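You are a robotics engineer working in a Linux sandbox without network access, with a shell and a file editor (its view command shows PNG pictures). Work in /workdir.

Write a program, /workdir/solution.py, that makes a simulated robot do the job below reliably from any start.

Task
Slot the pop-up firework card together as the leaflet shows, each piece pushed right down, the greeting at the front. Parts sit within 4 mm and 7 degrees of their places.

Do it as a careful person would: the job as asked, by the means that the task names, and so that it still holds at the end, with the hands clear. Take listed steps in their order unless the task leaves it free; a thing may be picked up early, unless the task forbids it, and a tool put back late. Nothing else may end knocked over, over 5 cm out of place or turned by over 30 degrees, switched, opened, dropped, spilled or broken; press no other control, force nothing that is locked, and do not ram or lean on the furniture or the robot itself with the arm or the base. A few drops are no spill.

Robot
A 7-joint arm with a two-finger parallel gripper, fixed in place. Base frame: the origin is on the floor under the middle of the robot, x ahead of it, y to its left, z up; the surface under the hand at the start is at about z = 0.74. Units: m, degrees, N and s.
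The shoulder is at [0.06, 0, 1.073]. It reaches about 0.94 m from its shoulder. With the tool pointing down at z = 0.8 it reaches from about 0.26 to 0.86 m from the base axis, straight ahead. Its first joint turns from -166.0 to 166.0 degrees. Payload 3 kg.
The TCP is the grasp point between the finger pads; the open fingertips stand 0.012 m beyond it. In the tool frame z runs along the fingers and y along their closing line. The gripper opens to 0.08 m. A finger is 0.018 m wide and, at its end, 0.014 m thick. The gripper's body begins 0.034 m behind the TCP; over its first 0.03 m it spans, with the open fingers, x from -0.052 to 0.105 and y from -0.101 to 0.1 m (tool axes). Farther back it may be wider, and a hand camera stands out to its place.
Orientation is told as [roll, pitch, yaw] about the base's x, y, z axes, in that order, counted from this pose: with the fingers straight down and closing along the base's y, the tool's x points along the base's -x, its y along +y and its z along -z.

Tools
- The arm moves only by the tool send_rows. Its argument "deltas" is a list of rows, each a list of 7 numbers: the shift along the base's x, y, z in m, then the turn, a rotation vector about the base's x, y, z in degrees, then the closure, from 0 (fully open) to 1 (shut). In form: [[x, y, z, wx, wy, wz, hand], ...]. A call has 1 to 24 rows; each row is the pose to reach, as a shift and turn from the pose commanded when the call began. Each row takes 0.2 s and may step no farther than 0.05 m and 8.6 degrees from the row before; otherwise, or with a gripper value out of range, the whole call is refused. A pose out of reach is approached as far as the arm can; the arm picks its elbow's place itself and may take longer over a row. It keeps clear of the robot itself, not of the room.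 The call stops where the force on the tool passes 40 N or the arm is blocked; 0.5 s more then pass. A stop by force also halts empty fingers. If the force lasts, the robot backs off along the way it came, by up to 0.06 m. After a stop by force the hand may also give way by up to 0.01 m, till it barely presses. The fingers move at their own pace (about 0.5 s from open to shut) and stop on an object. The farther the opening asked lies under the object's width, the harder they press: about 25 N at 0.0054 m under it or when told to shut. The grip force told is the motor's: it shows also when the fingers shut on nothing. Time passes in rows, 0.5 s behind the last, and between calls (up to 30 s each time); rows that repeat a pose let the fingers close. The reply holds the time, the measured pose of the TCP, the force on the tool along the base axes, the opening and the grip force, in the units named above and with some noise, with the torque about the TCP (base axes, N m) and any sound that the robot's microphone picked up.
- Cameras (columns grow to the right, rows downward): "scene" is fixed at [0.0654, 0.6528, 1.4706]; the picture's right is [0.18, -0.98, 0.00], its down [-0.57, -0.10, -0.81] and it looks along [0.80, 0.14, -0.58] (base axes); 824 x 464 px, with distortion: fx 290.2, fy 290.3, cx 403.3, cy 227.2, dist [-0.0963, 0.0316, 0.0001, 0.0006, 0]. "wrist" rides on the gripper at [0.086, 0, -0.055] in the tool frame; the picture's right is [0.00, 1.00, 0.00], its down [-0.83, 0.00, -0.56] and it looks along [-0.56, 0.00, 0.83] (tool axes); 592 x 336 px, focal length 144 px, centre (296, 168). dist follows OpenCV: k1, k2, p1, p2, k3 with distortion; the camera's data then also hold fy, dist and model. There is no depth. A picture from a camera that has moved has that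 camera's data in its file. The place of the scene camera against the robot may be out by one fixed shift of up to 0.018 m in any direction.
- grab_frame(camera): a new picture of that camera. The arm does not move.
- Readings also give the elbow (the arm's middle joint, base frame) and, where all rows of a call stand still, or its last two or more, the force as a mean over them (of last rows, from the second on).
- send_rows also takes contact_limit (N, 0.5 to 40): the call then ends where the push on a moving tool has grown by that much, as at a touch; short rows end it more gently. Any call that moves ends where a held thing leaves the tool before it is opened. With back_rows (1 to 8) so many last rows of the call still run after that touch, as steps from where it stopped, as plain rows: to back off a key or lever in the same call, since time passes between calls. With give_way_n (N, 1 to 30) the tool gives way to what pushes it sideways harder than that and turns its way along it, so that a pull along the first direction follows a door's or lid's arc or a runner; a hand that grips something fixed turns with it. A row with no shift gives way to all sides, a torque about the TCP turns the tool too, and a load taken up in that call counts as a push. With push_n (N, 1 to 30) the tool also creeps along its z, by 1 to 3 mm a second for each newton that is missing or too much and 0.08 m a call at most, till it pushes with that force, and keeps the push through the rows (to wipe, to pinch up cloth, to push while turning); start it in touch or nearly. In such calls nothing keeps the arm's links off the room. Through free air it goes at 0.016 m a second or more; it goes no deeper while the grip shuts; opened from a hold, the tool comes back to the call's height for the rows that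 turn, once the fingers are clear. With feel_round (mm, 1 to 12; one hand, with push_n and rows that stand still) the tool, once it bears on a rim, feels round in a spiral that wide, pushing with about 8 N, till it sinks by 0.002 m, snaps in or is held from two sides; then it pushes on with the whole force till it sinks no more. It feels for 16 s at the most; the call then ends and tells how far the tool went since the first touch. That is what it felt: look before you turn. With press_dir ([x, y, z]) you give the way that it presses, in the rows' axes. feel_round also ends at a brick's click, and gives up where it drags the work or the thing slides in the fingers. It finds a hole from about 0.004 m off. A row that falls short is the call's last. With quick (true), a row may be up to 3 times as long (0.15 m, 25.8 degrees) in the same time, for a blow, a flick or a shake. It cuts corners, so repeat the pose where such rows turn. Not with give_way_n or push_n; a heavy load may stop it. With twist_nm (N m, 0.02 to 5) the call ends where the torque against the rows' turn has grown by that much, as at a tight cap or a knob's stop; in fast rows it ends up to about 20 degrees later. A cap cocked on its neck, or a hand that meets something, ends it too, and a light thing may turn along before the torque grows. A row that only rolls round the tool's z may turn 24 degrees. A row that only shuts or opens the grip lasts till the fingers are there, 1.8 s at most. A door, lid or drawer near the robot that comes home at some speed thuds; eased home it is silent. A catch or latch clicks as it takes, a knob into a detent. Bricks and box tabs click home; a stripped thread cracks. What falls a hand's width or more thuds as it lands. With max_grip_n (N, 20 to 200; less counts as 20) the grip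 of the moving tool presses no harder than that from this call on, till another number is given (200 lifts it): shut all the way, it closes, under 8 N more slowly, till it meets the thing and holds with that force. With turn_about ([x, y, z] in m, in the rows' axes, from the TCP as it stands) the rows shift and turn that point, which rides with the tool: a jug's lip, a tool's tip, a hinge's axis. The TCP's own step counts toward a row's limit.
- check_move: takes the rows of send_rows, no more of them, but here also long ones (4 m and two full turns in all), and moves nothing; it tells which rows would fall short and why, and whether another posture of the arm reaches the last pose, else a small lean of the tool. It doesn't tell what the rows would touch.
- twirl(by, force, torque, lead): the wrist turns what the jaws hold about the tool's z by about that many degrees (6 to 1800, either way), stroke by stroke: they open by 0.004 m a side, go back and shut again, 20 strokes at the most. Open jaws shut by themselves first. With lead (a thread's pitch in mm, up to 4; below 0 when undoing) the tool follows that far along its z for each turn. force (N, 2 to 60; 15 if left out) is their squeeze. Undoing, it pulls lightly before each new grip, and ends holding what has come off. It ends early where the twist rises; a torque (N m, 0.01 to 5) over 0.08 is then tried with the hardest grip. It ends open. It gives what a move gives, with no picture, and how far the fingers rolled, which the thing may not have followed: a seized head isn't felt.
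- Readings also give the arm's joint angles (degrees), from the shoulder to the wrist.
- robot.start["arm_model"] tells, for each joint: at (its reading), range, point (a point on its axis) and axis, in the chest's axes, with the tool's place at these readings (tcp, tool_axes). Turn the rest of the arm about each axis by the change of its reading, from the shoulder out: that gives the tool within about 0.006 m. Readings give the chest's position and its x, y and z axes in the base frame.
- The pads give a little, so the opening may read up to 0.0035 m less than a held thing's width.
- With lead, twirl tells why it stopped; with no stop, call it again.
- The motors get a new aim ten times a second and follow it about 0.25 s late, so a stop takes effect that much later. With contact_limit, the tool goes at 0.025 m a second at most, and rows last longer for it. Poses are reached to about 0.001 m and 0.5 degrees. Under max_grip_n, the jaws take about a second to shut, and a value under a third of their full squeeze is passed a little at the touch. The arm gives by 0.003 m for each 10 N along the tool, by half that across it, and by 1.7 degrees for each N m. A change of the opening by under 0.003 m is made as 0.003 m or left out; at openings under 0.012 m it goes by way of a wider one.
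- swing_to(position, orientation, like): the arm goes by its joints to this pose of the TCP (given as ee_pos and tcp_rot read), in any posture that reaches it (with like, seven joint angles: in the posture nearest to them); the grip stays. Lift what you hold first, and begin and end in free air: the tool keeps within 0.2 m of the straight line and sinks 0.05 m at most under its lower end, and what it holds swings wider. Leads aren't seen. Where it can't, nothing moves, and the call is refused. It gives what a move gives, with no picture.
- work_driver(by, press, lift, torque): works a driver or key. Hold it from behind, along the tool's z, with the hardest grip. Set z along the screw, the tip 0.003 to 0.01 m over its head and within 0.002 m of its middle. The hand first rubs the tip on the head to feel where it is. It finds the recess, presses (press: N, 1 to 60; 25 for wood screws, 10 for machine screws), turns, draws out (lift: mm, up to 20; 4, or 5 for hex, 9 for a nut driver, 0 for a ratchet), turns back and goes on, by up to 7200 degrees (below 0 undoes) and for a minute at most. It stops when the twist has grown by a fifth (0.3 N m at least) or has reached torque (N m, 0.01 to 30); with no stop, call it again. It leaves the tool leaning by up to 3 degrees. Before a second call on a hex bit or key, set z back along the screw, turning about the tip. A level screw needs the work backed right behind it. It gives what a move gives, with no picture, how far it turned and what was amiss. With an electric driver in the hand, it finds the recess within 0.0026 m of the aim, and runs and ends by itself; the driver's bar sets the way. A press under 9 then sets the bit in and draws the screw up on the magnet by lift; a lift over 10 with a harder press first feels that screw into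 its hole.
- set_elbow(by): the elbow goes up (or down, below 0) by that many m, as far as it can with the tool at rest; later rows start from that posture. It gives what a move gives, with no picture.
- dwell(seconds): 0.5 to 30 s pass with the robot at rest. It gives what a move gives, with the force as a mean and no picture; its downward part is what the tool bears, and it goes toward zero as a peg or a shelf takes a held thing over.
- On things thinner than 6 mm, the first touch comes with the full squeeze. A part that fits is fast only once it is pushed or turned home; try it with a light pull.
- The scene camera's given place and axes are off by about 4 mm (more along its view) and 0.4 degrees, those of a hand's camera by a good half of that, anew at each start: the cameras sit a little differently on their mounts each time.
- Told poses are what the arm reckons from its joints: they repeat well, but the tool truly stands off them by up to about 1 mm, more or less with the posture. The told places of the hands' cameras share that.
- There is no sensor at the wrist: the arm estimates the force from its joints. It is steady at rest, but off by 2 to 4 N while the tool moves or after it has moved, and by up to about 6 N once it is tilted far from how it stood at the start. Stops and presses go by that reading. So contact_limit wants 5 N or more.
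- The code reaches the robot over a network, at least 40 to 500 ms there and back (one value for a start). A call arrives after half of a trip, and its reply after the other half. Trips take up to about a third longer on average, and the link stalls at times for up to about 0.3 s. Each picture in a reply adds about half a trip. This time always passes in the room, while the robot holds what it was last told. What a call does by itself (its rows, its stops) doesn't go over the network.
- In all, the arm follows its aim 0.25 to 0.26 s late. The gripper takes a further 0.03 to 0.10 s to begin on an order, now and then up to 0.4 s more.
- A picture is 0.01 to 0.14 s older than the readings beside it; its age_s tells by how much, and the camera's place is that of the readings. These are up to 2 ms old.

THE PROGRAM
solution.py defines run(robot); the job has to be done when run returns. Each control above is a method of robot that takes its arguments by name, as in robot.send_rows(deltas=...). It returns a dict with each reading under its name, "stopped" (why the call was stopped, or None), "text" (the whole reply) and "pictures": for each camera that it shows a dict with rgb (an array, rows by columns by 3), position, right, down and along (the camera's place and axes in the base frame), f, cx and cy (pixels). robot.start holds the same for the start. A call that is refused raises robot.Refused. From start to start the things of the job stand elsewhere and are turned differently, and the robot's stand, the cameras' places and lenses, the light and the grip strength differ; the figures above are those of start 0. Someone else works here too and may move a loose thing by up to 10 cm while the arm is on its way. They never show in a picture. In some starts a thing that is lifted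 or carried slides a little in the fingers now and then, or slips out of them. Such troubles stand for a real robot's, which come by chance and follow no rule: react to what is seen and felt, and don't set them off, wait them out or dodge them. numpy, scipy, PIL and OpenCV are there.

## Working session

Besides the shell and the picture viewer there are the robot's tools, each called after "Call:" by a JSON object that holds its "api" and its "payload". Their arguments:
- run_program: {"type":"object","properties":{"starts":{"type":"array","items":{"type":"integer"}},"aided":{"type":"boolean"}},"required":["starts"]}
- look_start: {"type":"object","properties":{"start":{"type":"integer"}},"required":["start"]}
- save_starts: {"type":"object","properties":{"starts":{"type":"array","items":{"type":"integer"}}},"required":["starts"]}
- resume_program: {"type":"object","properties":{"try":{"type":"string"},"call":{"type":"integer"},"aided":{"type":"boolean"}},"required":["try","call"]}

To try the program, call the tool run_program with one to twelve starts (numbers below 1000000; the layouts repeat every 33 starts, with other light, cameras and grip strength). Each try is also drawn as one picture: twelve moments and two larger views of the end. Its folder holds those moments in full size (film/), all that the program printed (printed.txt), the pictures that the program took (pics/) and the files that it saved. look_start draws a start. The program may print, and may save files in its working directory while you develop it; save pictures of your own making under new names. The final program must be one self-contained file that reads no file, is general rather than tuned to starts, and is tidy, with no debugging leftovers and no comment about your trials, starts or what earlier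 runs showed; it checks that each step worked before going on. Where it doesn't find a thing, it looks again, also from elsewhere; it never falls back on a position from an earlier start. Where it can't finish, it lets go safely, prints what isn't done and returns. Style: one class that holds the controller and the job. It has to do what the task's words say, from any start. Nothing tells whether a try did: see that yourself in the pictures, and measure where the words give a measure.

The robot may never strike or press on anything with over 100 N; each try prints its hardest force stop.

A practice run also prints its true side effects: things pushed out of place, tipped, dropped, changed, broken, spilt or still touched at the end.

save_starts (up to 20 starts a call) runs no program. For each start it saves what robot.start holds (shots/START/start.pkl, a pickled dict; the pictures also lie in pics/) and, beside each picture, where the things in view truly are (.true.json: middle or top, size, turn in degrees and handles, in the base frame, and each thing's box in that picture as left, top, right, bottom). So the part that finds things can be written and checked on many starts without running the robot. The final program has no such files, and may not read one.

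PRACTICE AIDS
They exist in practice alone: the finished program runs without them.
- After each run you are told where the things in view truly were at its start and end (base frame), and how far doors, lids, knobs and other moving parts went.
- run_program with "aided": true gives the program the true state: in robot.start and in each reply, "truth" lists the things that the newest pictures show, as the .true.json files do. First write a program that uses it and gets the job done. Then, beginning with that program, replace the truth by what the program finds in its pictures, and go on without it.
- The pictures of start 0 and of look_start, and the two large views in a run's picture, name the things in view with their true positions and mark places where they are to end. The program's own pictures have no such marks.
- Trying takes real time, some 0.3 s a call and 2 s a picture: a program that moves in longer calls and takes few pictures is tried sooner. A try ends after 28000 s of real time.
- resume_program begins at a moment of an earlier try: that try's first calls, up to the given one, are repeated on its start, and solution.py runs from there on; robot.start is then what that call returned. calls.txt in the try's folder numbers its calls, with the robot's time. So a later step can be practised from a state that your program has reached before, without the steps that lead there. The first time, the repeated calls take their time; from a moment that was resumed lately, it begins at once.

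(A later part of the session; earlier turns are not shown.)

View /workdir/tmp/m.png

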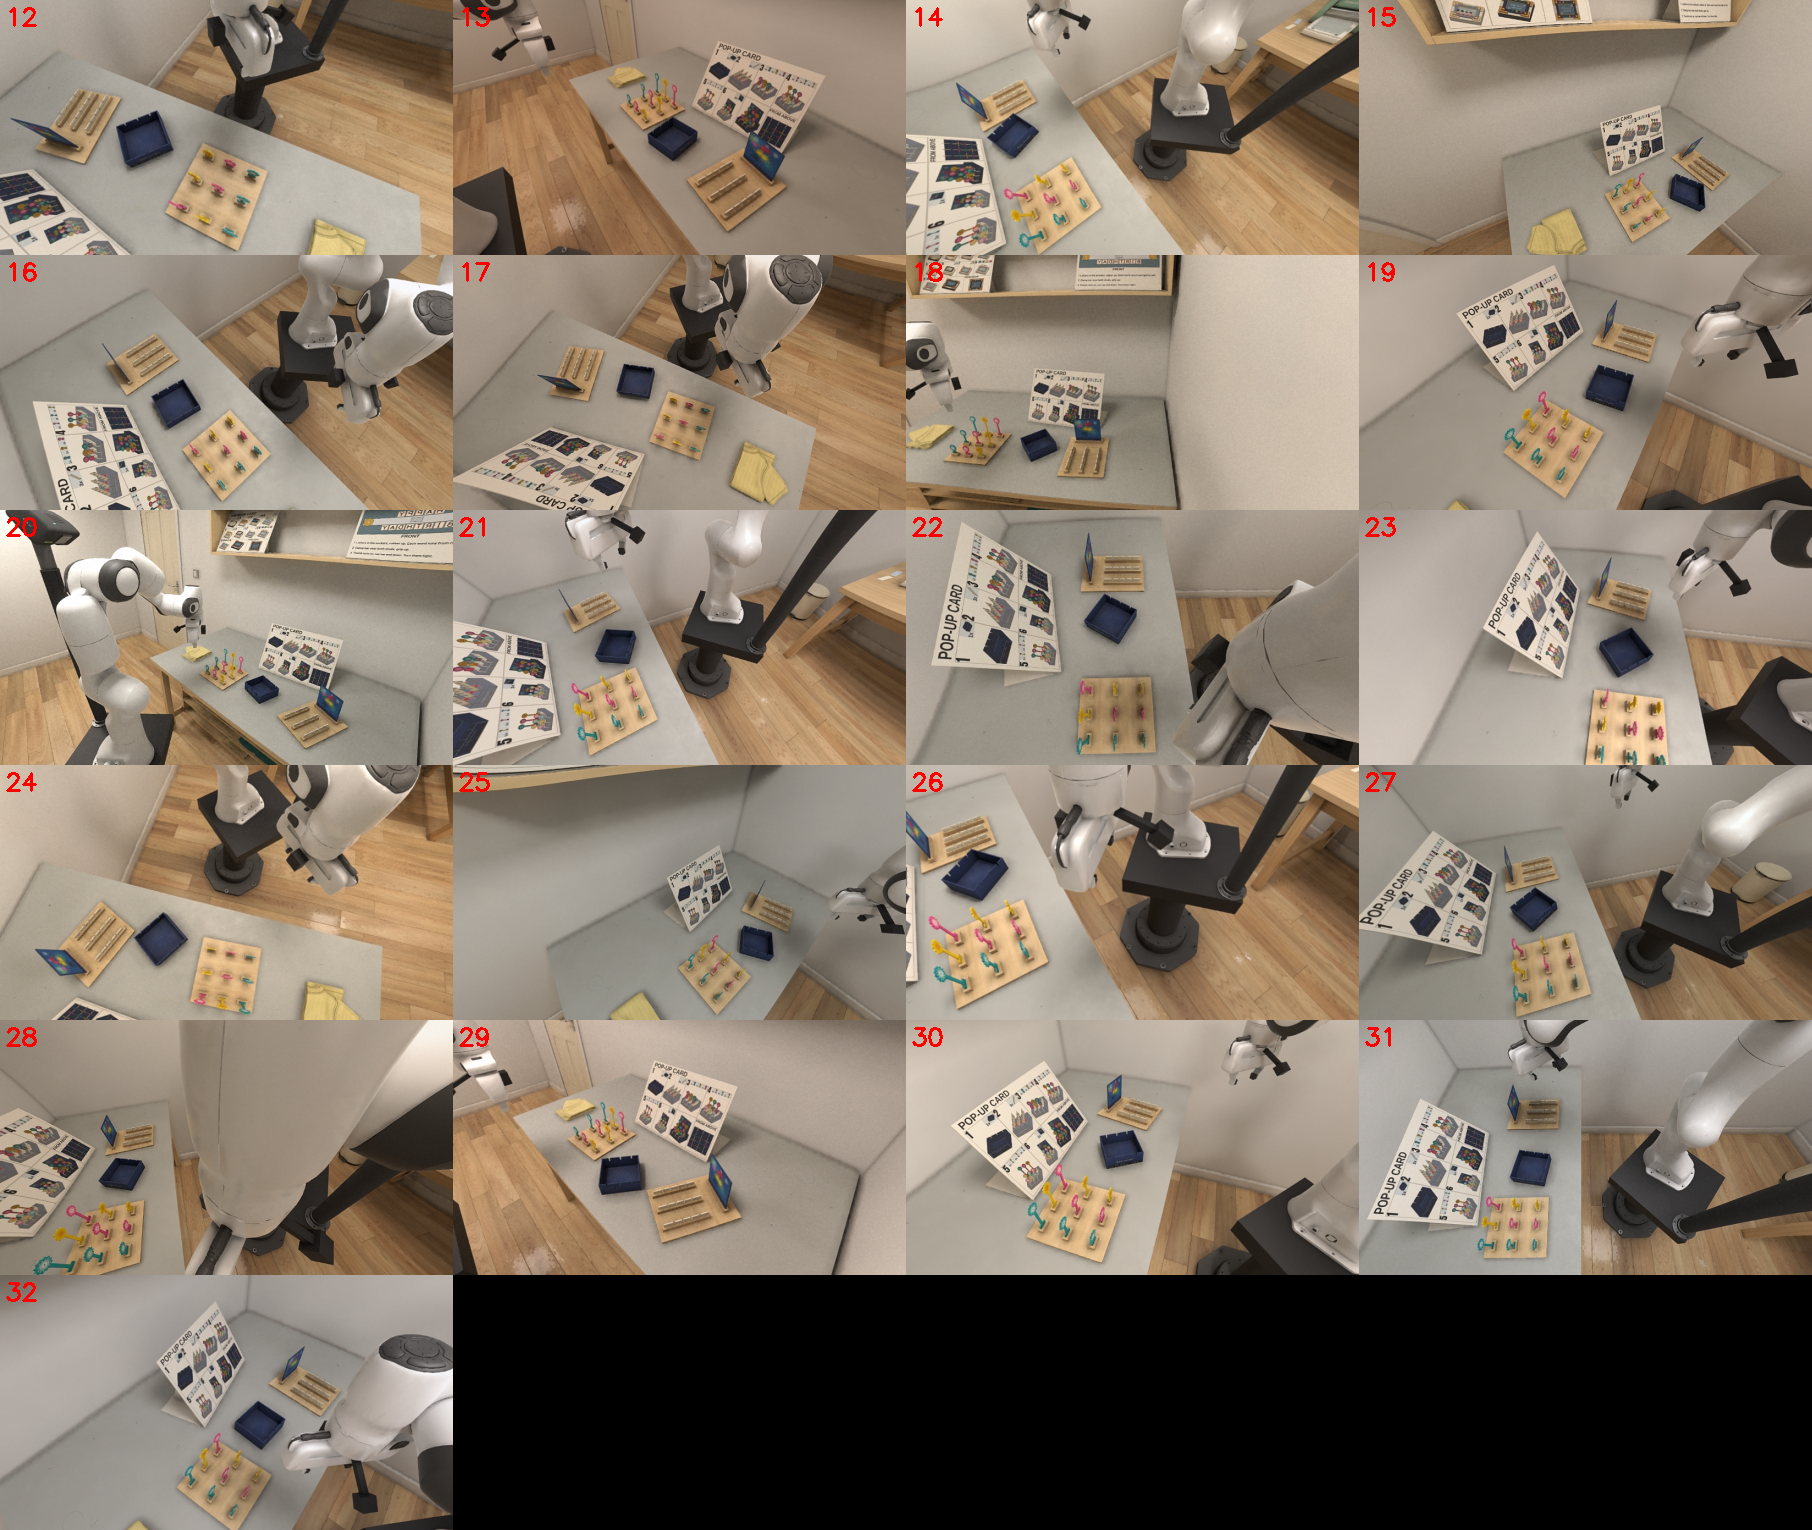

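```bash
cd /workdir; cat > tmp/lib.py <<'E'
import numpy as np, pickle
from scipy.spatial.transform import Rotation as Rot
FLIP=np.diag([-1.,1,-1])
def rpy(a): return Rot.from_euler('xyz',a,degrees=True)
class Arm:
    def __init__(s,robot):
        s.r=robot; s.last=robot.start; s.g=0.0; s.n=0
        s.p=np.array(s.last['ee_pos']); s.R=rpy(s.last['tcp_rot'])
    def sync(s):
        s.p=np.array(s.last['ee_pos']); s.R=rpy(s.last['tcp_rot'])
    def go(s,p,R=None,g=None,step=0.04,turn=7,hold=0,**kw):
        p=np.array(p,float); R=s.R if R is None else R
        if g is not None: s.g=g
        d=p-s.p; w=(R*s.R.inv()).as_rotvec(degrees=True)
        n=max(1,int(np.ceil(max(np.linalg.norm(d)/step,np.linalg.norm(w)/turn))))
        k=0
        while k<n:
            m=min(24-hold,n-k)
            rows=[[*(d*i/n),*(w*i/n),s.g] for i in range(1,m+1)]
            k+=m
            if k==n: rows+=[rows[-1]]*hold
            s.last=s.r.send_rows(deltas=[[float(x) for x in r] for r in rows],**kw)
            if s.last['stopped']:
                print('STOP',s.last['text']); s.sync(); return False
        s.p=p; s.R=R
        return True
    def snap(s,name,cam='wrist'):
        o=s.r.grab_frame(camera=cam)
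        pic=dict(o['pictures'][cam]); pic['ee']=s.last['ee_pos']; pic['rot']=s.last['tcp_rot']; pic['truth']=o.get('truth'); pic['gap']=s.last['finger_gap']
        pickle.dump(pic,open(name+'.pkl','wb'))
        return pic
    def camat(s,c,yaw,down):
        # camera at c, looking along yaw, `down` degrees below horizontal
        R=Rot.from_euler('z',yaw,degrees=True)*Rot.from_euler('y',-(55.9-down),degrees=True)
        return np.array(c)-R.apply(FLIP@np.array([0.086,0,-0.055])),R
E
cat tmp/lib.py > solution.py; cat >> solution.py <<'E'
def run(robot):
    a=Arm(robot)
    L=np.array([0.792,0.538,0.873]); yaw=33
    f=np.array([np.cos(np.radians(yaw)),np.sin(np.radians(yaw)),0]); r=np.array([f[1],-f[0],0])
    up=np.array([0,0,1.])
    t=np.radians(28)
    u=up*np.cos(t)+f*np.sin(t); n=-f*np.cos(t)+up*np.sin(t)
    C=L-f*0.02
    p,R=a.camat(C+n*0.25,yaw,40); a.go(p,R,g=1); print(a.last['text']); print(a.last.keys(), a.last.get('pictures',{}).keys()); a.snap('l0')
    k=0
    for v in (0.05,-0.05):
        for h in ((-0.15,-0.05,0.05,0.15) if v>0 else (0.15,0.05,-0.05,-0.15)):
            k+=1
            p,R=a.camat(C+n*0.135+u*(v+0.0)+r*h,yaw,28); a.go(p,R); a.snap(f'l{k}'); print(k,p,a.last['ee_pos'])
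    print(o if 0 else '')
E
```

```text
(no output)
```

Call:
{"api": "run_program", "payload": {"starts": [6], "aided": true}}

```text
start 6: the program ran to its end; ended at 15 s after 18 calls; force stops 0; side effects: none; picture: runs/004_start6/film.png
truly, at the start (base frame, m): pop-up card base middle [0.57, 0.3, 0.765], turned 146.0 degrees; slotted card strut middle [0.68, 0.161, 0.763], turned 33.0 degrees; slotted card strut middle [0.713, 0.111, 0.763], turned 33.0 degrees; slotted card strut middle [0.746, 0.061, 0.763], turned 33.0 degrees; short firework cut-out middle [0.316, 0.445, 0.781], turned -38.0 degrees; short firework cut-out middle [0.368, 0.405, 0.781], turned -38.0 degrees; short firework cut-out middle [0.264, 0.486, 0.781], turned -38.0 degrees; medium firework cut-out middle [0.414, 0.464, 0.794], turned -38.0 degrees; medium firework cut-out middle [0.31, 0.545, 0.794], turned -38.0 degrees; medium firework cut-out middle [0.362, 0.504, 0.794], turned -38.0 degrees; tall firework cut-out middle [0.358, 0.606, 0.807], turned -38.0 degrees; tall firework cut-out middle [0.462, 0.524, 0.807], turned -38.0 degrees; tall firework cut-out middle [0.41, 0.565, 0.807], turned -38.0 degrees; night sky backdrop middle [0.815, 0.178, 0.818], turned -57.0 degrees; cut-out board middle [0.362, 0.504, 0.751], turned -38.0 degrees; pop-up card leaflet middle [0.792, 0.538, 0.873], turned -57.0 degrees
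truly, at the end (base frame, m): pop-up card base middle [0.57, 0.3, 0.765], turned 146.0 degrees; slotted card strut middle [0.68, 0.161, 0.763], turned 33.0 degrees; slotted card strut middle [0.713, 0.111, 0.763], turned 33.0 degrees; slotted card strut middle [0.746, 0.061, 0.763], turned 33.0 degrees; short firework cut-out middle [0.316, 0.445, 0.781], turned -38.0 degrees; short firework cut-out middle [0.368, 0.405, 0.781], turned -38.0 degrees; short firework cut-out middle [0.264, 0.486, 0.781], turned -38.0 degrees; medium firework cut-out middle [0.414, 0.464, 0.794], turned -38.0 degrees; medium firework cut-out middle [0.31, 0.545, 0.794], turned -38.0 degrees; medium firework cut-out middle [0.362, 0.504, 0.794], turned -38.0 degrees; tall firework cut-out middle [0.358, 0.606, 0.807], turned -38.0 degrees; tall firework cut-out middle [0.462, 0.524, 0.807], turned -38.0 degrees; tall firework cut-out middle [0.41, 0.565, 0.807], turned -38.0 degrees; night sky backdrop middle [0.815, 0.178, 0.818], turned -57.0 degrees; pop-up card leaflet middle [0.792, 0.538, 0.873], turned -57.0 degrees; cut-out board middle [0.362, 0.504, 0.751], turned -38.0 degrees
clock: 2.0
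ee_pos: [0.6725, 0.4591, 0.9612]
tcp_rot: [0.0, -15.7, 33.1]
wrist_force: [-0.1, -0.6, -0.3]
moment: [0.21, -0.04, -0.05]
finger_gap: 0.0
finger_force: 20.2
joint angles: [35.3, 37.4, 2.2, 85.2, -3.5, 41.8, 5.9]
elbow: [0.2679, 0.1508, 1.2741]
joints allow a turn about the tool's z of: [130.0, -240.0]
chest position: [-0.0001, 0.0, 1.0729]
chest axes: [[1.0, 0.0, 0.0], [0.0, 1.0, 0.0], [0.0, 0.0, 1.0]]
dict_keys(['stopped', 'text', 'clock', 'ee_pos', 'tcp_rot', 'wrist_force', 'moment', 'finger_gap', 'finger_force', 'joint angles', 'elbow', "joints allow a turn about the tool's z of", 'chest position', 'chest axes', 'truth', 'pictures']) dict_keys([])
1 [0.69857587 0.65618416 0.97216089] [0.6927, 0.6185, 0.9702]
2 [0.75303977 0.5723171  0.97216089] [0.7467, 0.5362, 0.9704]
3 [0.80750368 0.48845004 0.97216089] [0.8021, 0.4516, 0.9705]
4 [0.86196758 0.40458298 0.97216089] [0.8564, 0.3673, 0.9701]
5 [0.82259438 0.37901373 0.88386614] [0.8174, 0.3423, 0.8815]
6 [0.76813048 0.46288079 0.88386614] [0.7634, 0.4243, 0.882]
7 [0.71366658 0.54674784 0.88386614] [0.7075, 0.5096, 0.882]
8 [0.65920267 0.6306149  0.88386614] [0.6543, 0.5932, 0.8817]
```

```bash
cd /workdir; ls runs/004_start6 runs/004_start6/pics; cut -c1-600 runs/004_start6/calls.txt | head -20; cat > tmp/show.py <<'E'
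import cv2, numpy as np, pickle, sys
def show(files,out,scale=2,cols=2,crop=None):
    ims=[]
    for f in files:
        im=pickle.load(open(f,'rb'))['rgb'][:,:,::-1] if f.endswith('pkl') else cv2.imread(f)
        if crop: im=im[crop[1]:crop[3],crop[0]:crop[2]]
        im=cv2.resize(im,None,fx=scale,fy=scale,interpolation=cv2.INTER_CUBIC)
        cv2.putText(im,f.split('/')[-1][:-4],(5,20),0,0.6,(0,0,255),2)
        ims.append(im)
    while len(ims)%cols: ims.append(ims[0]*0)
    cv2.imwrite(out,np.vstack([np.hstack(ims[i:i+cols]) for i in range(0,len(ims),cols)]))
if __name__=='__main__':
    crop=None
    a=sys.argv[1:]
    if ',' in a[2]: crop=[int(x) for x in a.pop(2).split(',')]
    show(a[2:],'/workdir/tmp/m.png',float(a[0]),int(a[1]),crop)
E
python3 tmp/show.py 1.5 2 runs/004_start6/l{0,1,2,3,4,5,6,7}.pkl
```

```text
runs/004_start6:
calls.txt
film
film.png
l0.pkl
l1.pkl
l2.pkl
l3.pkl
l4.pkl
l5.pkl
l6.pkl
l7.pkl
l8.pkl
pics
printed.txt
solution.py

runs/004_start6/pics:
000_scene.json
000_scene.png
000_wrist.json
000_wrist.png
002_wrist.json
002_wrist.png
004_wrist.json
004_wrist.png
007_wrist.json
007_wrist.png
009_wrist.json
009_wrist.png
011_wrist.json
011_wrist.png
013_wrist.json
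013_wrist.png
016_wrist.json
016_wrist.png
018_wrist.json
018_wrist.png
020_wrist.json
020_wrist.png
1 2.0 s send_rows
2 2.0 s grab_frame
3 4.0 s send_rows
4 4.1 s grab_frame
5 6.2 s send_rows
6 6.3 s grab_frame
7 7.7 s send_rows
8 7.7 s grab_frame
9 9.1 s send_rows
10 9.2 s grab_frame
11 11.2 s send_rows
12 11.2 s grab_frame
13 12.5 s send_rows
14 12.6 s grab_frame
15 13.9 s send_rows
16 14.0 s grab_frame
17 15.2 s send_rows
18 15.3 s grab_frame
```

View /workdir/tmp/m.png

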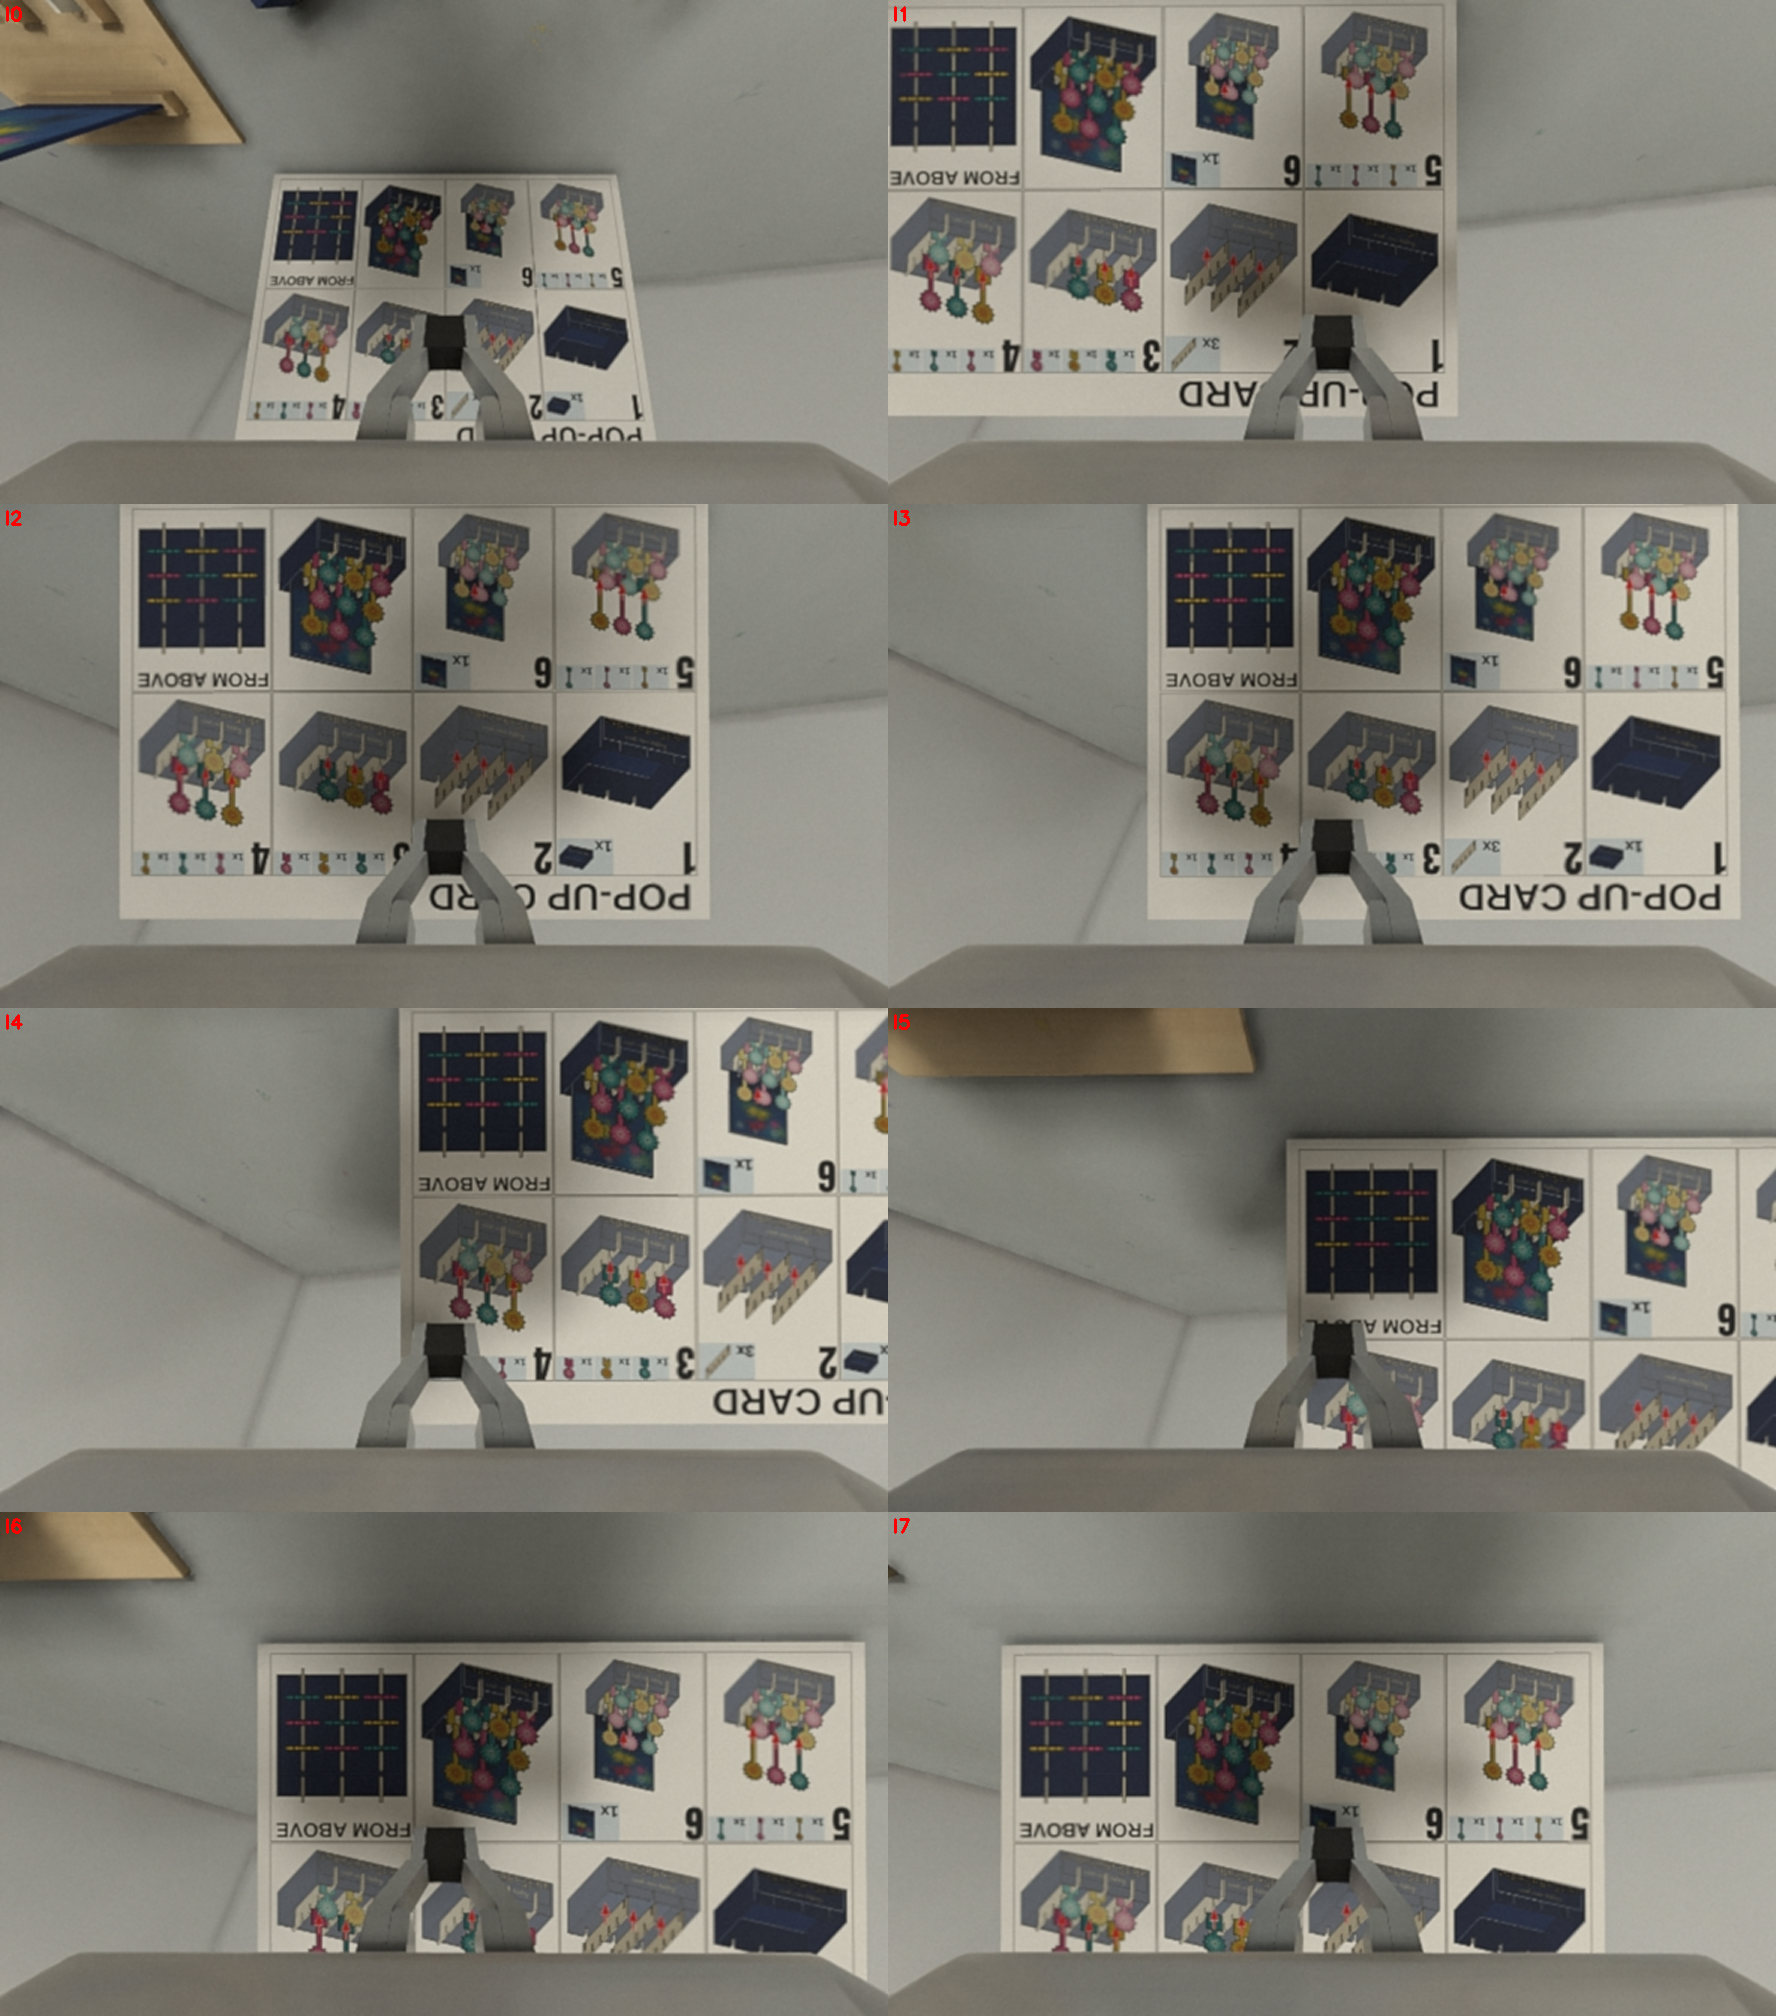

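```bash
cd /workdir; python3 - <<'E'
import cv2,pickle,numpy as np
im=pickle.load(open('runs/004_start6/l3.pkl','rb'))['rgb'][:,:,::-1]
im=im[0:280,170:570][::-1,::-1]
cv2.imwrite('tmp/m.png',cv2.resize(cv2.convertScaleAbs(im,alpha=1.4),None,fx=4.5,fy=4.5,interpolation=cv2.INTER_LANCZOS4))
E
python3 - <<'E'
import json
for n in ('002','004','007'):
    print(open(f'/workdir/runs/004_start6/pics/{n}_wrist.json').read())
E
```

```text
{"position": [0.5898, 0.4057, 0.9904], "right": [-0.5445, 0.8388, 0.0017], "down": [0.5409, 0.3496, 0.7649], "along": [0.641, 0.4174, -0.6441], "f": 143.9, "cx": 296.0, "cy": 168.0, "age_s": 0.014}
{"position": [0.6071, 0.5632, 0.9828], "right": [-0.5415, 0.8407, 0.0022], "down": [0.4248, 0.2714, 0.8637], "along": [0.7255, 0.4685, -0.5041], "f": 143.9, "cx": 296.0, "cy": 168.0, "age_s": 0.038}
{"position": [0.6613, 0.4807, 0.9835], "right": [-0.5412, 0.8409, 0.0019], "down": [0.4245, 0.2712, 0.8639], "along": [0.726, 0.4684, -0.5036], "f": 143.9, "cx": 296.0, "cy": 168.0, "age_s": 0.018}
```

View /workdir/tmp/m.png

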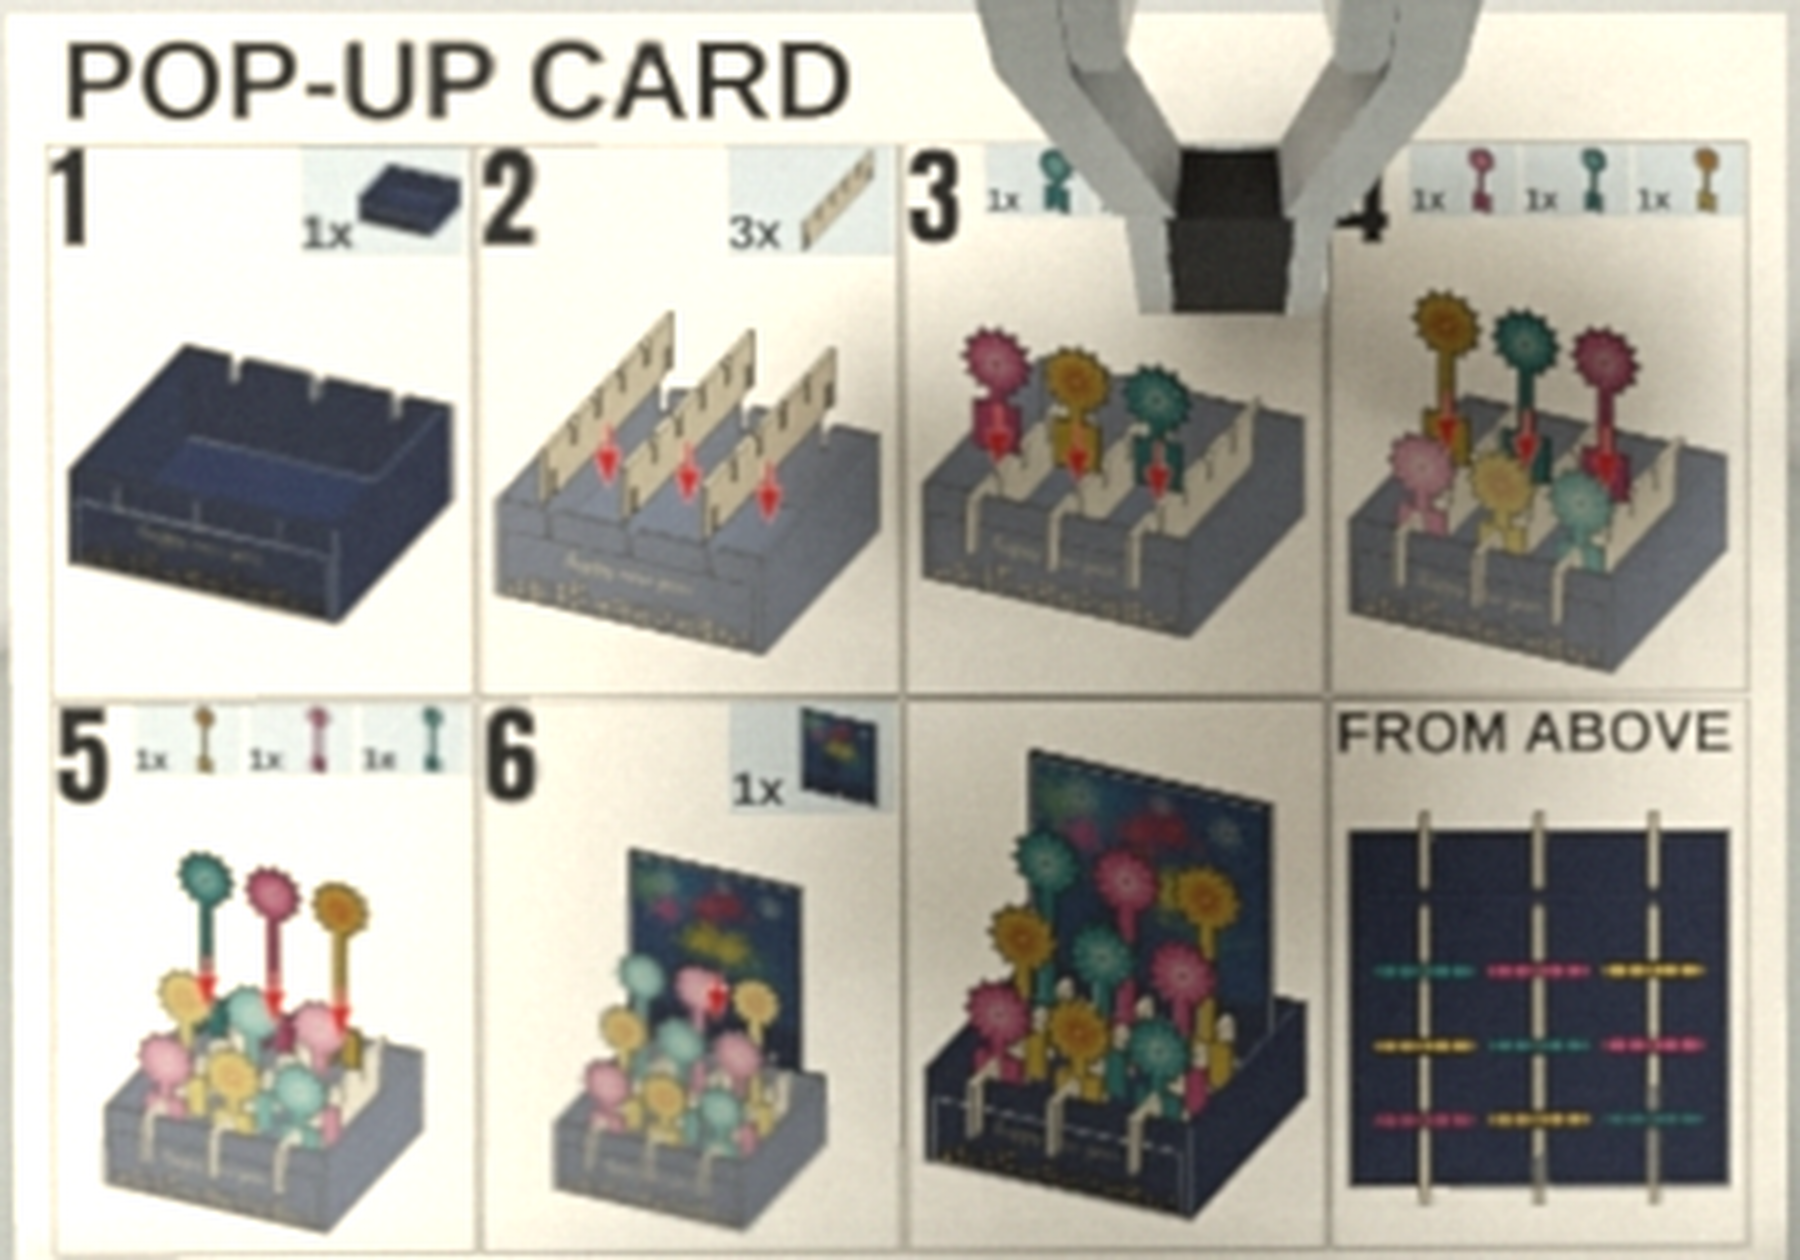

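View /workdir/runs/004_start6/film.png

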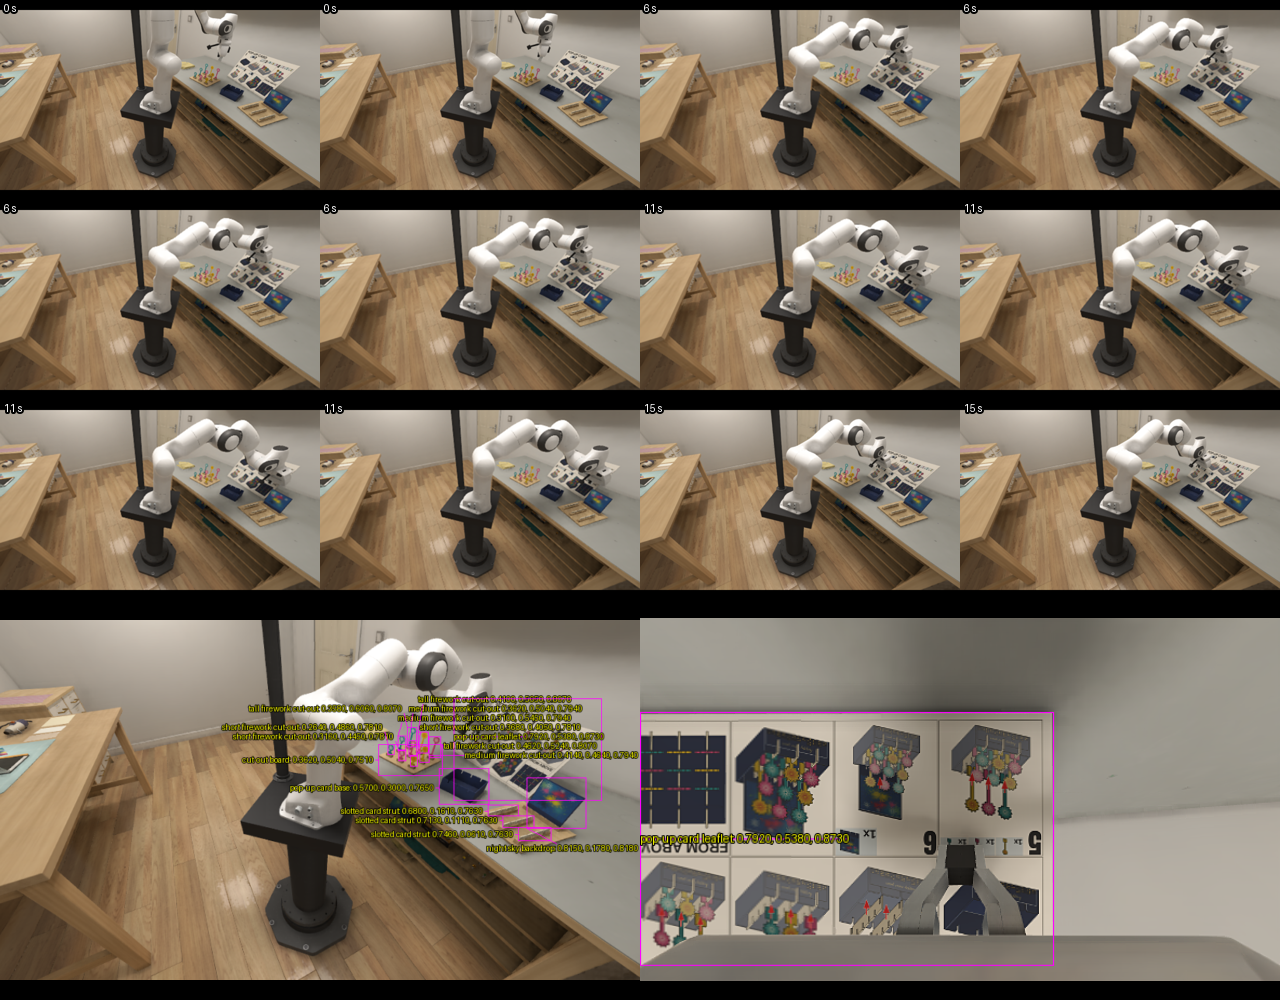

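```bash
cd /workdir; python3 - <<'E'
import cv2,glob
for f in sorted(glob.glob('runs/004_start6/film/*')): print(f,cv2.imread(f).shape if f.endswith('g') else '')
E
sed -i 's/        s.p=p; s.R=R$/        s.p=p; s.R=R\n        if np.linalg.norm(p-s.last["ee_pos"])>0.004: print("SHORT",p,s.last["text"]); s.sync()/' tmp/lib.py
cat tmp/lib.py > solution.py; cat >> solution.py <<'E'
def dirv(a): return np.array([np.cos(np.radians(a)),np.sin(np.radians(a)),0])
def run(robot):
    a=Arm(robot)
    T={}
    for t in robot.start['truth']: T.setdefault(t['name'],[]).append(t)
    print(robot.start['truth'][:2])
    b=T['pop-up card base'][0]; B=np.array(b['centre']); by=b['yaw']
    up=np.array([0,0,1.])
    def view(name,c,yaw,down):
        p,R=a.camat(c,yaw,down); a.go(p,R,hold=2); a.snap(name); print(name,p.round(3),a.last['ee_pos'],a.last['tcp_rot'],a.last['joint angles'])
    a.g=0
    y0=(by+90+90)%180-90
    print(y0)
    view('b0',B+up*0.3,y0,80)
    view('b1',B+up*0.16,y0,80)
    view('b2',B+up*0.125,y0,80)
    view('b3',B+up*0.11-dirv(y0)*0.12,y0,56)
    view('b4',B+up*0.075-dirv(y0)*0.15,y0,56)
    view('b5',B+up*0.05-dirv(y0)*0.17,y0,40)
    view('b6',B+up*0.2-dirv(y0)*0.1,y0,56)
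    view('b7',B+up*0.11-dirv(y0-90)*0.12,y0-90,56)
    view('b7a',B+up*0.2-dirv(y0-90)*0.12,y0-90,56)
    view('b7b',B+up*0.2-dirv(y0-180)*0.12,y0-180,56)
    view('b8',B+up*0.11-dirv(y0-180)*0.12,y0-180,56)
    view('b9',B+up*0.075-dirv(y0-180)*0.15,y0-180,56)
    view('b9a',B+up*0.25-dirv(y0-180)*0.15,y0-180,56)
    s=T['slotted card strut'][0]; S=np.array(s['centre']); sy=s['yaw']
    view('s0',S+up*0.25-dirv(sy-90)*0.05,sy-90,56)
    view('s1',S+up*0.16-dirv(sy-90)*0.0,sy-90,70)
    view('s2',S+up*0.1-dirv(sy-90)*0.07,sy-90,56)
    view('s3',S+up*0.25-dirv(sy-90)*0.05,sy-90,56)
    view('s4',S+up*0.2-dirv(sy)*0.05,sy,56)
    k=T['night sky backdrop'][0]; K=np.array(k['centre'])
    view('s5',K+up*0.12-dirv(sy)*0.16,sy,56)
    view('s6',K+up*0.04-dirv(sy)*0.15,sy,45)
    view('s7',K+up*0.25-dirv(sy)*0.2,sy,56)
    m=T['cut-out board'][0]; M=np.array(m['centre']); my=m['yaw']+90
    view('c0',M+up*0.3-dirv(my)*0.1,my,56)
    view('c1',M+up*0.2-dirv(my)*0.15,my,56)
    view('c2',M+up*0.14-dirv(my)*0.17,my,56)
    view('c3',M+up*0.08-dirv(my)*0.2,my,40)
E
```

```text
runs/004_start6/film/00_0s.png (400, 640, 3)
runs/004_start6/film/01_0s.png (400, 640, 3)
runs/004_start6/film/02_6s.png (400, 640, 3)
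runs/004_start6/film/03_6s.png (400, 640, 3)
runs/004_start6/film/04_6s.png (400, 640, 3)
runs/004_start6/film/05_6s.png (400, 640, 3)
runs/004_start6/film/06_11s.png (400, 640, 3)
runs/004_start6/film/07_11s.png (400, 640, 3)
runs/004_start6/film/08_11s.png (400, 640, 3)
runs/004_start6/film/09_11s.png (400, 640, 3)
runs/004_start6/film/10_15s.png (400, 640, 3)
runs/004_start6/film/11_15s.png (400, 640, 3)
```

Call:
{"api": "run_program", "payload": {"starts": [6], "aided": true}}

```text
start 6: the program ran to its end; ended at 57 s after 50 calls; force stops 1, the hardest at 40 N; side effects: none; picture: runs/005_start6/film.png
truly, at the start (base frame, m): pop-up card base middle [0.57, 0.3, 0.765], turned 146.0 degrees; slotted card strut middle [0.68, 0.161, 0.763], turned 33.0 degrees; slotted card strut middle [0.713, 0.111, 0.763], turned 33.0 degrees; slotted card strut middle [0.746, 0.061, 0.763], turned 33.0 degrees; short firework cut-out middle [0.316, 0.445, 0.781], turned -38.0 degrees; short firework cut-out middle [0.368, 0.405, 0.781], turned -38.0 degrees; short firework cut-out middle [0.264, 0.486, 0.781], turned -38.0 degrees; medium firework cut-out middle [0.414, 0.464, 0.794], turned -38.0 degrees; medium firework cut-out middle [0.31, 0.545, 0.794], turned -38.0 degrees; medium firework cut-out middle [0.362, 0.504, 0.794], turned -38.0 degrees; tall firework cut-out middle [0.358, 0.606, 0.807], turned -38.0 degrees; tall firework cut-out middle [0.462, 0.524, 0.807], turned -38.0 degrees; tall firework cut-out middle [0.41, 0.565, 0.807], turned -38.0 degrees; night sky backdrop middle [0.815, 0.178, 0.818], turned -57.0 degrees; cut-out board middle [0.362, 0.504, 0.751], turned -38.0 degrees; pop-up card leaflet middle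 [0.792, 0.538, 0.873], turned -57.0 degrees
truly, at the end (base frame, m): pop-up card base middle [0.558, 0.28, 0.765], turned 146.0 degrees; slotted card strut middle [0.68, 0.161, 0.763], turned 33.0 degrees; slotted card strut middle [0.713, 0.111, 0.763], turned 33.0 degrees; slotted card strut middle [0.746, 0.061, 0.763], turned 33.0 degrees; short firework cut-out middle [0.316, 0.445, 0.781], turned -38.0 degrees; short firework cut-out middle [0.368, 0.405, 0.781], turned -38.0 degrees; short firework cut-out middle [0.264, 0.486, 0.781], turned -38.0 degrees; medium firework cut-out middle [0.414, 0.464, 0.794], turned -38.0 degrees; medium firework cut-out middle [0.31, 0.545, 0.794], turned -38.0 degrees; medium firework cut-out middle [0.362, 0.504, 0.794], turned -38.0 degrees; tall firework cut-out middle [0.358, 0.606, 0.807], turned -38.0 degrees; tall firework cut-out middle [0.462, 0.524, 0.807], turned -38.0 degrees; tall firework cut-out middle [0.41, 0.565, 0.807], turned -38.0 degrees; night sky backdrop middle [0.815, 0.178, 0.818], turned -57.0 degrees; cut-out board middle [0.362, 0.504, 0.751], turned -38.0 degrees; colour burst panel middle [0.387, 0.515, 0.444], turned -45.0 degrees
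 far: 1, the hardest at 40 N
stopped in row 4: the force on the tool passed its limit at 40 N (the readings are from after the stop); the commanded pose is now the measured one
b4 [0.534 0.247 0.785] [0.5335, 0.2467, 0.784] [-0.1, 0.2, 56.2] [25.6, 28.1, 1.7, 129.2, -2.5, 22.9, -26.8]
b5 [0.53  0.24  0.786] [0.5299, 0.2401, 0.7864] [-0.1, -15.9, 56.0] [7.4, 28.3, 18.1, 138.4, 6.8, 1.1, -40.3]
b6 [0.562 0.288 0.91 ] [0.5625, 0.2885, 0.9109] [-0.1, 0.0, 55.8] [23.2, 17.7, 6.8, 120.7, -3.3, 41.8, -23.6]
b7 [0.542 0.319 0.82 ] [0.5422, 0.3192, 0.8209] [0.1, -0.1, -34.1] [40.3, 28.1, -6.6, 121.0, 5.8, 31.2, 63.7]
b7a [0.542 0.319 0.91 ] [0.5416, 0.319, 0.9108] [0.1, -0.1, -34.1] [41.2, 17.5, -7.8, 121.1, 3.4, 41.5, 65.3]
b7b [0.589 0.328 0.91 ] [0.5892, 0.3278, 0.9107] [0.2, 0.1, -124.1] [94.4, 63.7, -78.6, 105.9, 66.8, 72.8, 118.7]
b8 [0.589 0.328 0.82 ] [0.5892, 0.3286, 0.8206] [0.2, 0.1, -124.1] [91.0, 69.5, -70.4, 105.2, 73.8, 66.5, 116.8]
b9 [0.606 0.353 0.785] [0.6059, 0.3536, 0.7856] [0.2, 0.1, -124.1] [89.1, 80.4, -72.6, 97.2, 82.1, 71.6, 118.8]
b9a [0.606 0.353 0.96 ] [0.6056, 0.3535, 0.9605] [0.2, 0.1, -124.1] [92.2, 83.6, -96.7, 96.8, 82.8, 95.6, 118.7]
s0 [0.7   0.131 0.958] [0.6998, 0.1309, 0.9587] [0.1, 0.1, -56.9] [70.5, 79.8, -93.6, 96.1, 79.5, 92.5, 30.9]
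s1 [0.718 0.102 0.849] [0.7186, 0.1033, 0.8499] [0.0, 13.8, -57.1] [57.5, 81.0, -81.5, 88.3, 87.0, 94.1, 27.3]
s2 [0.689 0.148 0.808] [0.6886, 0.1481, 0.8087] [-0.1, -0.2, -57.1] [72.0, 83.2, -78.0, 98.9, 84.8, 77.1, 31.5]
s3 [0.7   0.131 0.958] [0.6996, 0.1309, 0.959] [-0.1, -0.1, -57.2] [70.8, 74.4, -89.6, 96.3, 74.4, 87.9, 32.0]
s4 [0.71  0.181 0.908] [0.7099, 0.1813, 0.9082] [-0.1, 0.2, 32.7] [70.3, 72.2, -80.4, 92.2, 72.1, 80.2, -51.5]
s5 [0.753 0.138 0.883] [0.7525, 0.1381, 0.8838] [-0.1, 0.2, 32.7] [60.0, 75.5, -77.8, 83.5, 73.7, 80.0, -53.0]
s6 [0.769 0.148 0.82 ] [0.7688, 0.1483, 0.821] [0.0, -10.8, 33.1] [60.4, 78.3, -71.6, 87.0, 86.4, 66.9, -59.1]
s7 [0.719 0.116 1.013] [0.7197, 0.116, 1.0137] [0.0, -0.2, 32.9] [65.8, 66.0, -87.9, 89.5, 66.1, 88.1, -55.8]
c0 [0.353 0.493 0.996] [0.3532, 0.4929, 0.997] [0.1, 0.0, 51.9] [84.9, 10.0, -26.6, 118.5, 5.8, 52.7, 3.3]
c1 [0.323 0.453 0.896] [0.3228, 0.4536, 0.8968] [0.1, 0.0, 51.9] [83.7, 12.6, -23.5, 132.5, 8.7, 36.2, 1.8]
c2 [0.31  0.438 0.836] [0.31, 0.4378, 0.8368] [0.2, 0.0, 51.9] [81.5, 18.2, -19.8, 136.3, 13.7, 27.1, -1.5]
c3 [0.299 0.423 0.802] [0.2994, 0.4237, 0.8028] [0.1, -15.9, 52.0] [73.4, 21.6, -6.5, 146.5, 26.8, -3.8, -11.4]
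```

```bash
cd /workdir; head -c 2500 runs/005_start6/printed.txt; python3 tmp/show.py 1.5 2 runs/005_start6/b{0,1,2,3,6,7,7b,8}.pkl
```

```text
[{'name': 'pop-up card base', 'centre': [0.57, 0.3, 0.765], 'size': [0.133, 0.125, 0.05], 'yaw': 146.0, 'tilt': 0, 'foot_top_z': [0.74, 0.79]}, {'name': 'slotted card strut', 'centre': [0.68, 0.161, 0.763], 'size': [0.137, 0.003, 0.028], 'yaw': 33.0, 'tilt': 0, 'foot_top_z': [0.749, 0.777]}]
56.0
b0 [0.601 0.346 0.98 ] [0.6011, 0.3456, 0.98] [0.0, 23.9, 56.0] [35.7, 36.3, -0.7, 77.1, -7.9, 89.2, -19.3]
b1 [0.601 0.346 0.84 ] [0.6016, 0.3464, 0.8401] [0.1, 24.1, 56.0] [35.1, 46.3, -0.2, 81.2, -8.5, 75.3, -17.2]
b2 [0.601 0.346 0.805] [0.6013, 0.3466, 0.805] [0.1, 24.1, 56.0] [35.0, 49.7, -0.1, 80.6, -8.7, 72.5, -16.8]
b3 [0.551 0.272 0.82 ] [0.5514, 0.2717, 0.8201] [-0.1, 0.1, 56.2] [26.8, 26.0, 2.1, 124.5, -2.1, 29.6, -25.7]
STOP clock: 9.4
ee_pos: [0.5335, 0.2467, 0.784]
tcp_rot: [-0.1, 0.2, 56.2]
wrist_force: [0.7, 0.1, 1.5]
mean force: [0.1, -0.94, 2.85]
moment: [0.07, 0.09, 0.05]
finger_gap: 0.08
finger_force: 0.2
joint angles: [25.6, 28.1, 1.7, 129.2, -2.5, 22.9, -26.8]
elbow: [0.259, 0.098, 1.313]
joints allow a turn about the tool's z of: [190.0, -220.0]
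chest position: [-0.0001, 0.0, 1.0729]
chest axes: [[1.0, 0.0, 0.0], [0.0, 1.0, 0.0], [0.0, 0.0, 1.0]]
stops so far: 1, the hardest at 40 N
stopped in row 4: the force on the tool passed its limit at 40 N (the readings are from after the stop); the commanded pose is now the measured one
b4 [0.534 0.247 0.785] [0.5335, 0.2467, 0.784] [-0.1, 0.2, 56.2] [25.6, 28.1, 1.7, 129.2, -2.5, 22.9, -26.8]
b5 [0.53  0.24  0.786] [0.5299, 0.2401, 0.7864] [-0.1, -15.9, 56.0] [7.4, 28.3, 18.1, 138.4, 6.8, 1.1, -40.3]
b6 [0.562 0.288 0.91 ] [0.5625, 0.2885, 0.9109] [-0.1, 0.0, 55.8] [23.2, 17.7, 6.8, 120.7, -3.3, 41.8, -23.6]
b7 [0.542 0.319 0.82 ] [0.5422, 0.3192, 0.8209] [0.1, -0.1, -34.1] [40.3, 28.1, -6.6, 121.0, 5.8, 31.2, 63.7]
b7a [0.542 0.319 0.91 ] [0.5416, 0.319, 0.9108] [0.1, -0.1, -34.1] [41.2, 17.5, -7.8, 121.1, 3.4, 41.5, 65.3]
b7b [0.589 0.328 0.91 ] [0.5892, 0.3278, 0.9107] [0.2, 0.1, -124.1] [94.4, 63.7, -78.6, 105.9, 66.8, 72.8, 118.7]
b8 [0.589 0.328 0.82 ] [0.5892, 0.3286, 0.8206] [0.2, 0.1, -124.1] [91.0, 69.5, -70.4, 105.2, 73.8, 66.5, 116.8]
b9 [0.606 0.353 0.785] [0.6059, 0.3536, 0.7856] [0.2, 0.1, -124.1] [89.1, 80.4, -72.6, 97.2, 82.1, 71.6, 118.8]
b9a [0.606 0.353 0.96 ] [0.6056, 0.3535, 0.9605] [0.2, 0.1, -124.1] [92.2, 83.6, -96.7, 96.8, 82.8, 95.6, 118.7]
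s0 [0.7   0.131 0.958] [0.6998, 0.1309, 0.9587] [0.1, 0.1, -56.9] [70.5, 79.8, -93.6, 96.1, 79.5, 92.5, 30.9]
s1 [0.718 0.102 0.849] 
```

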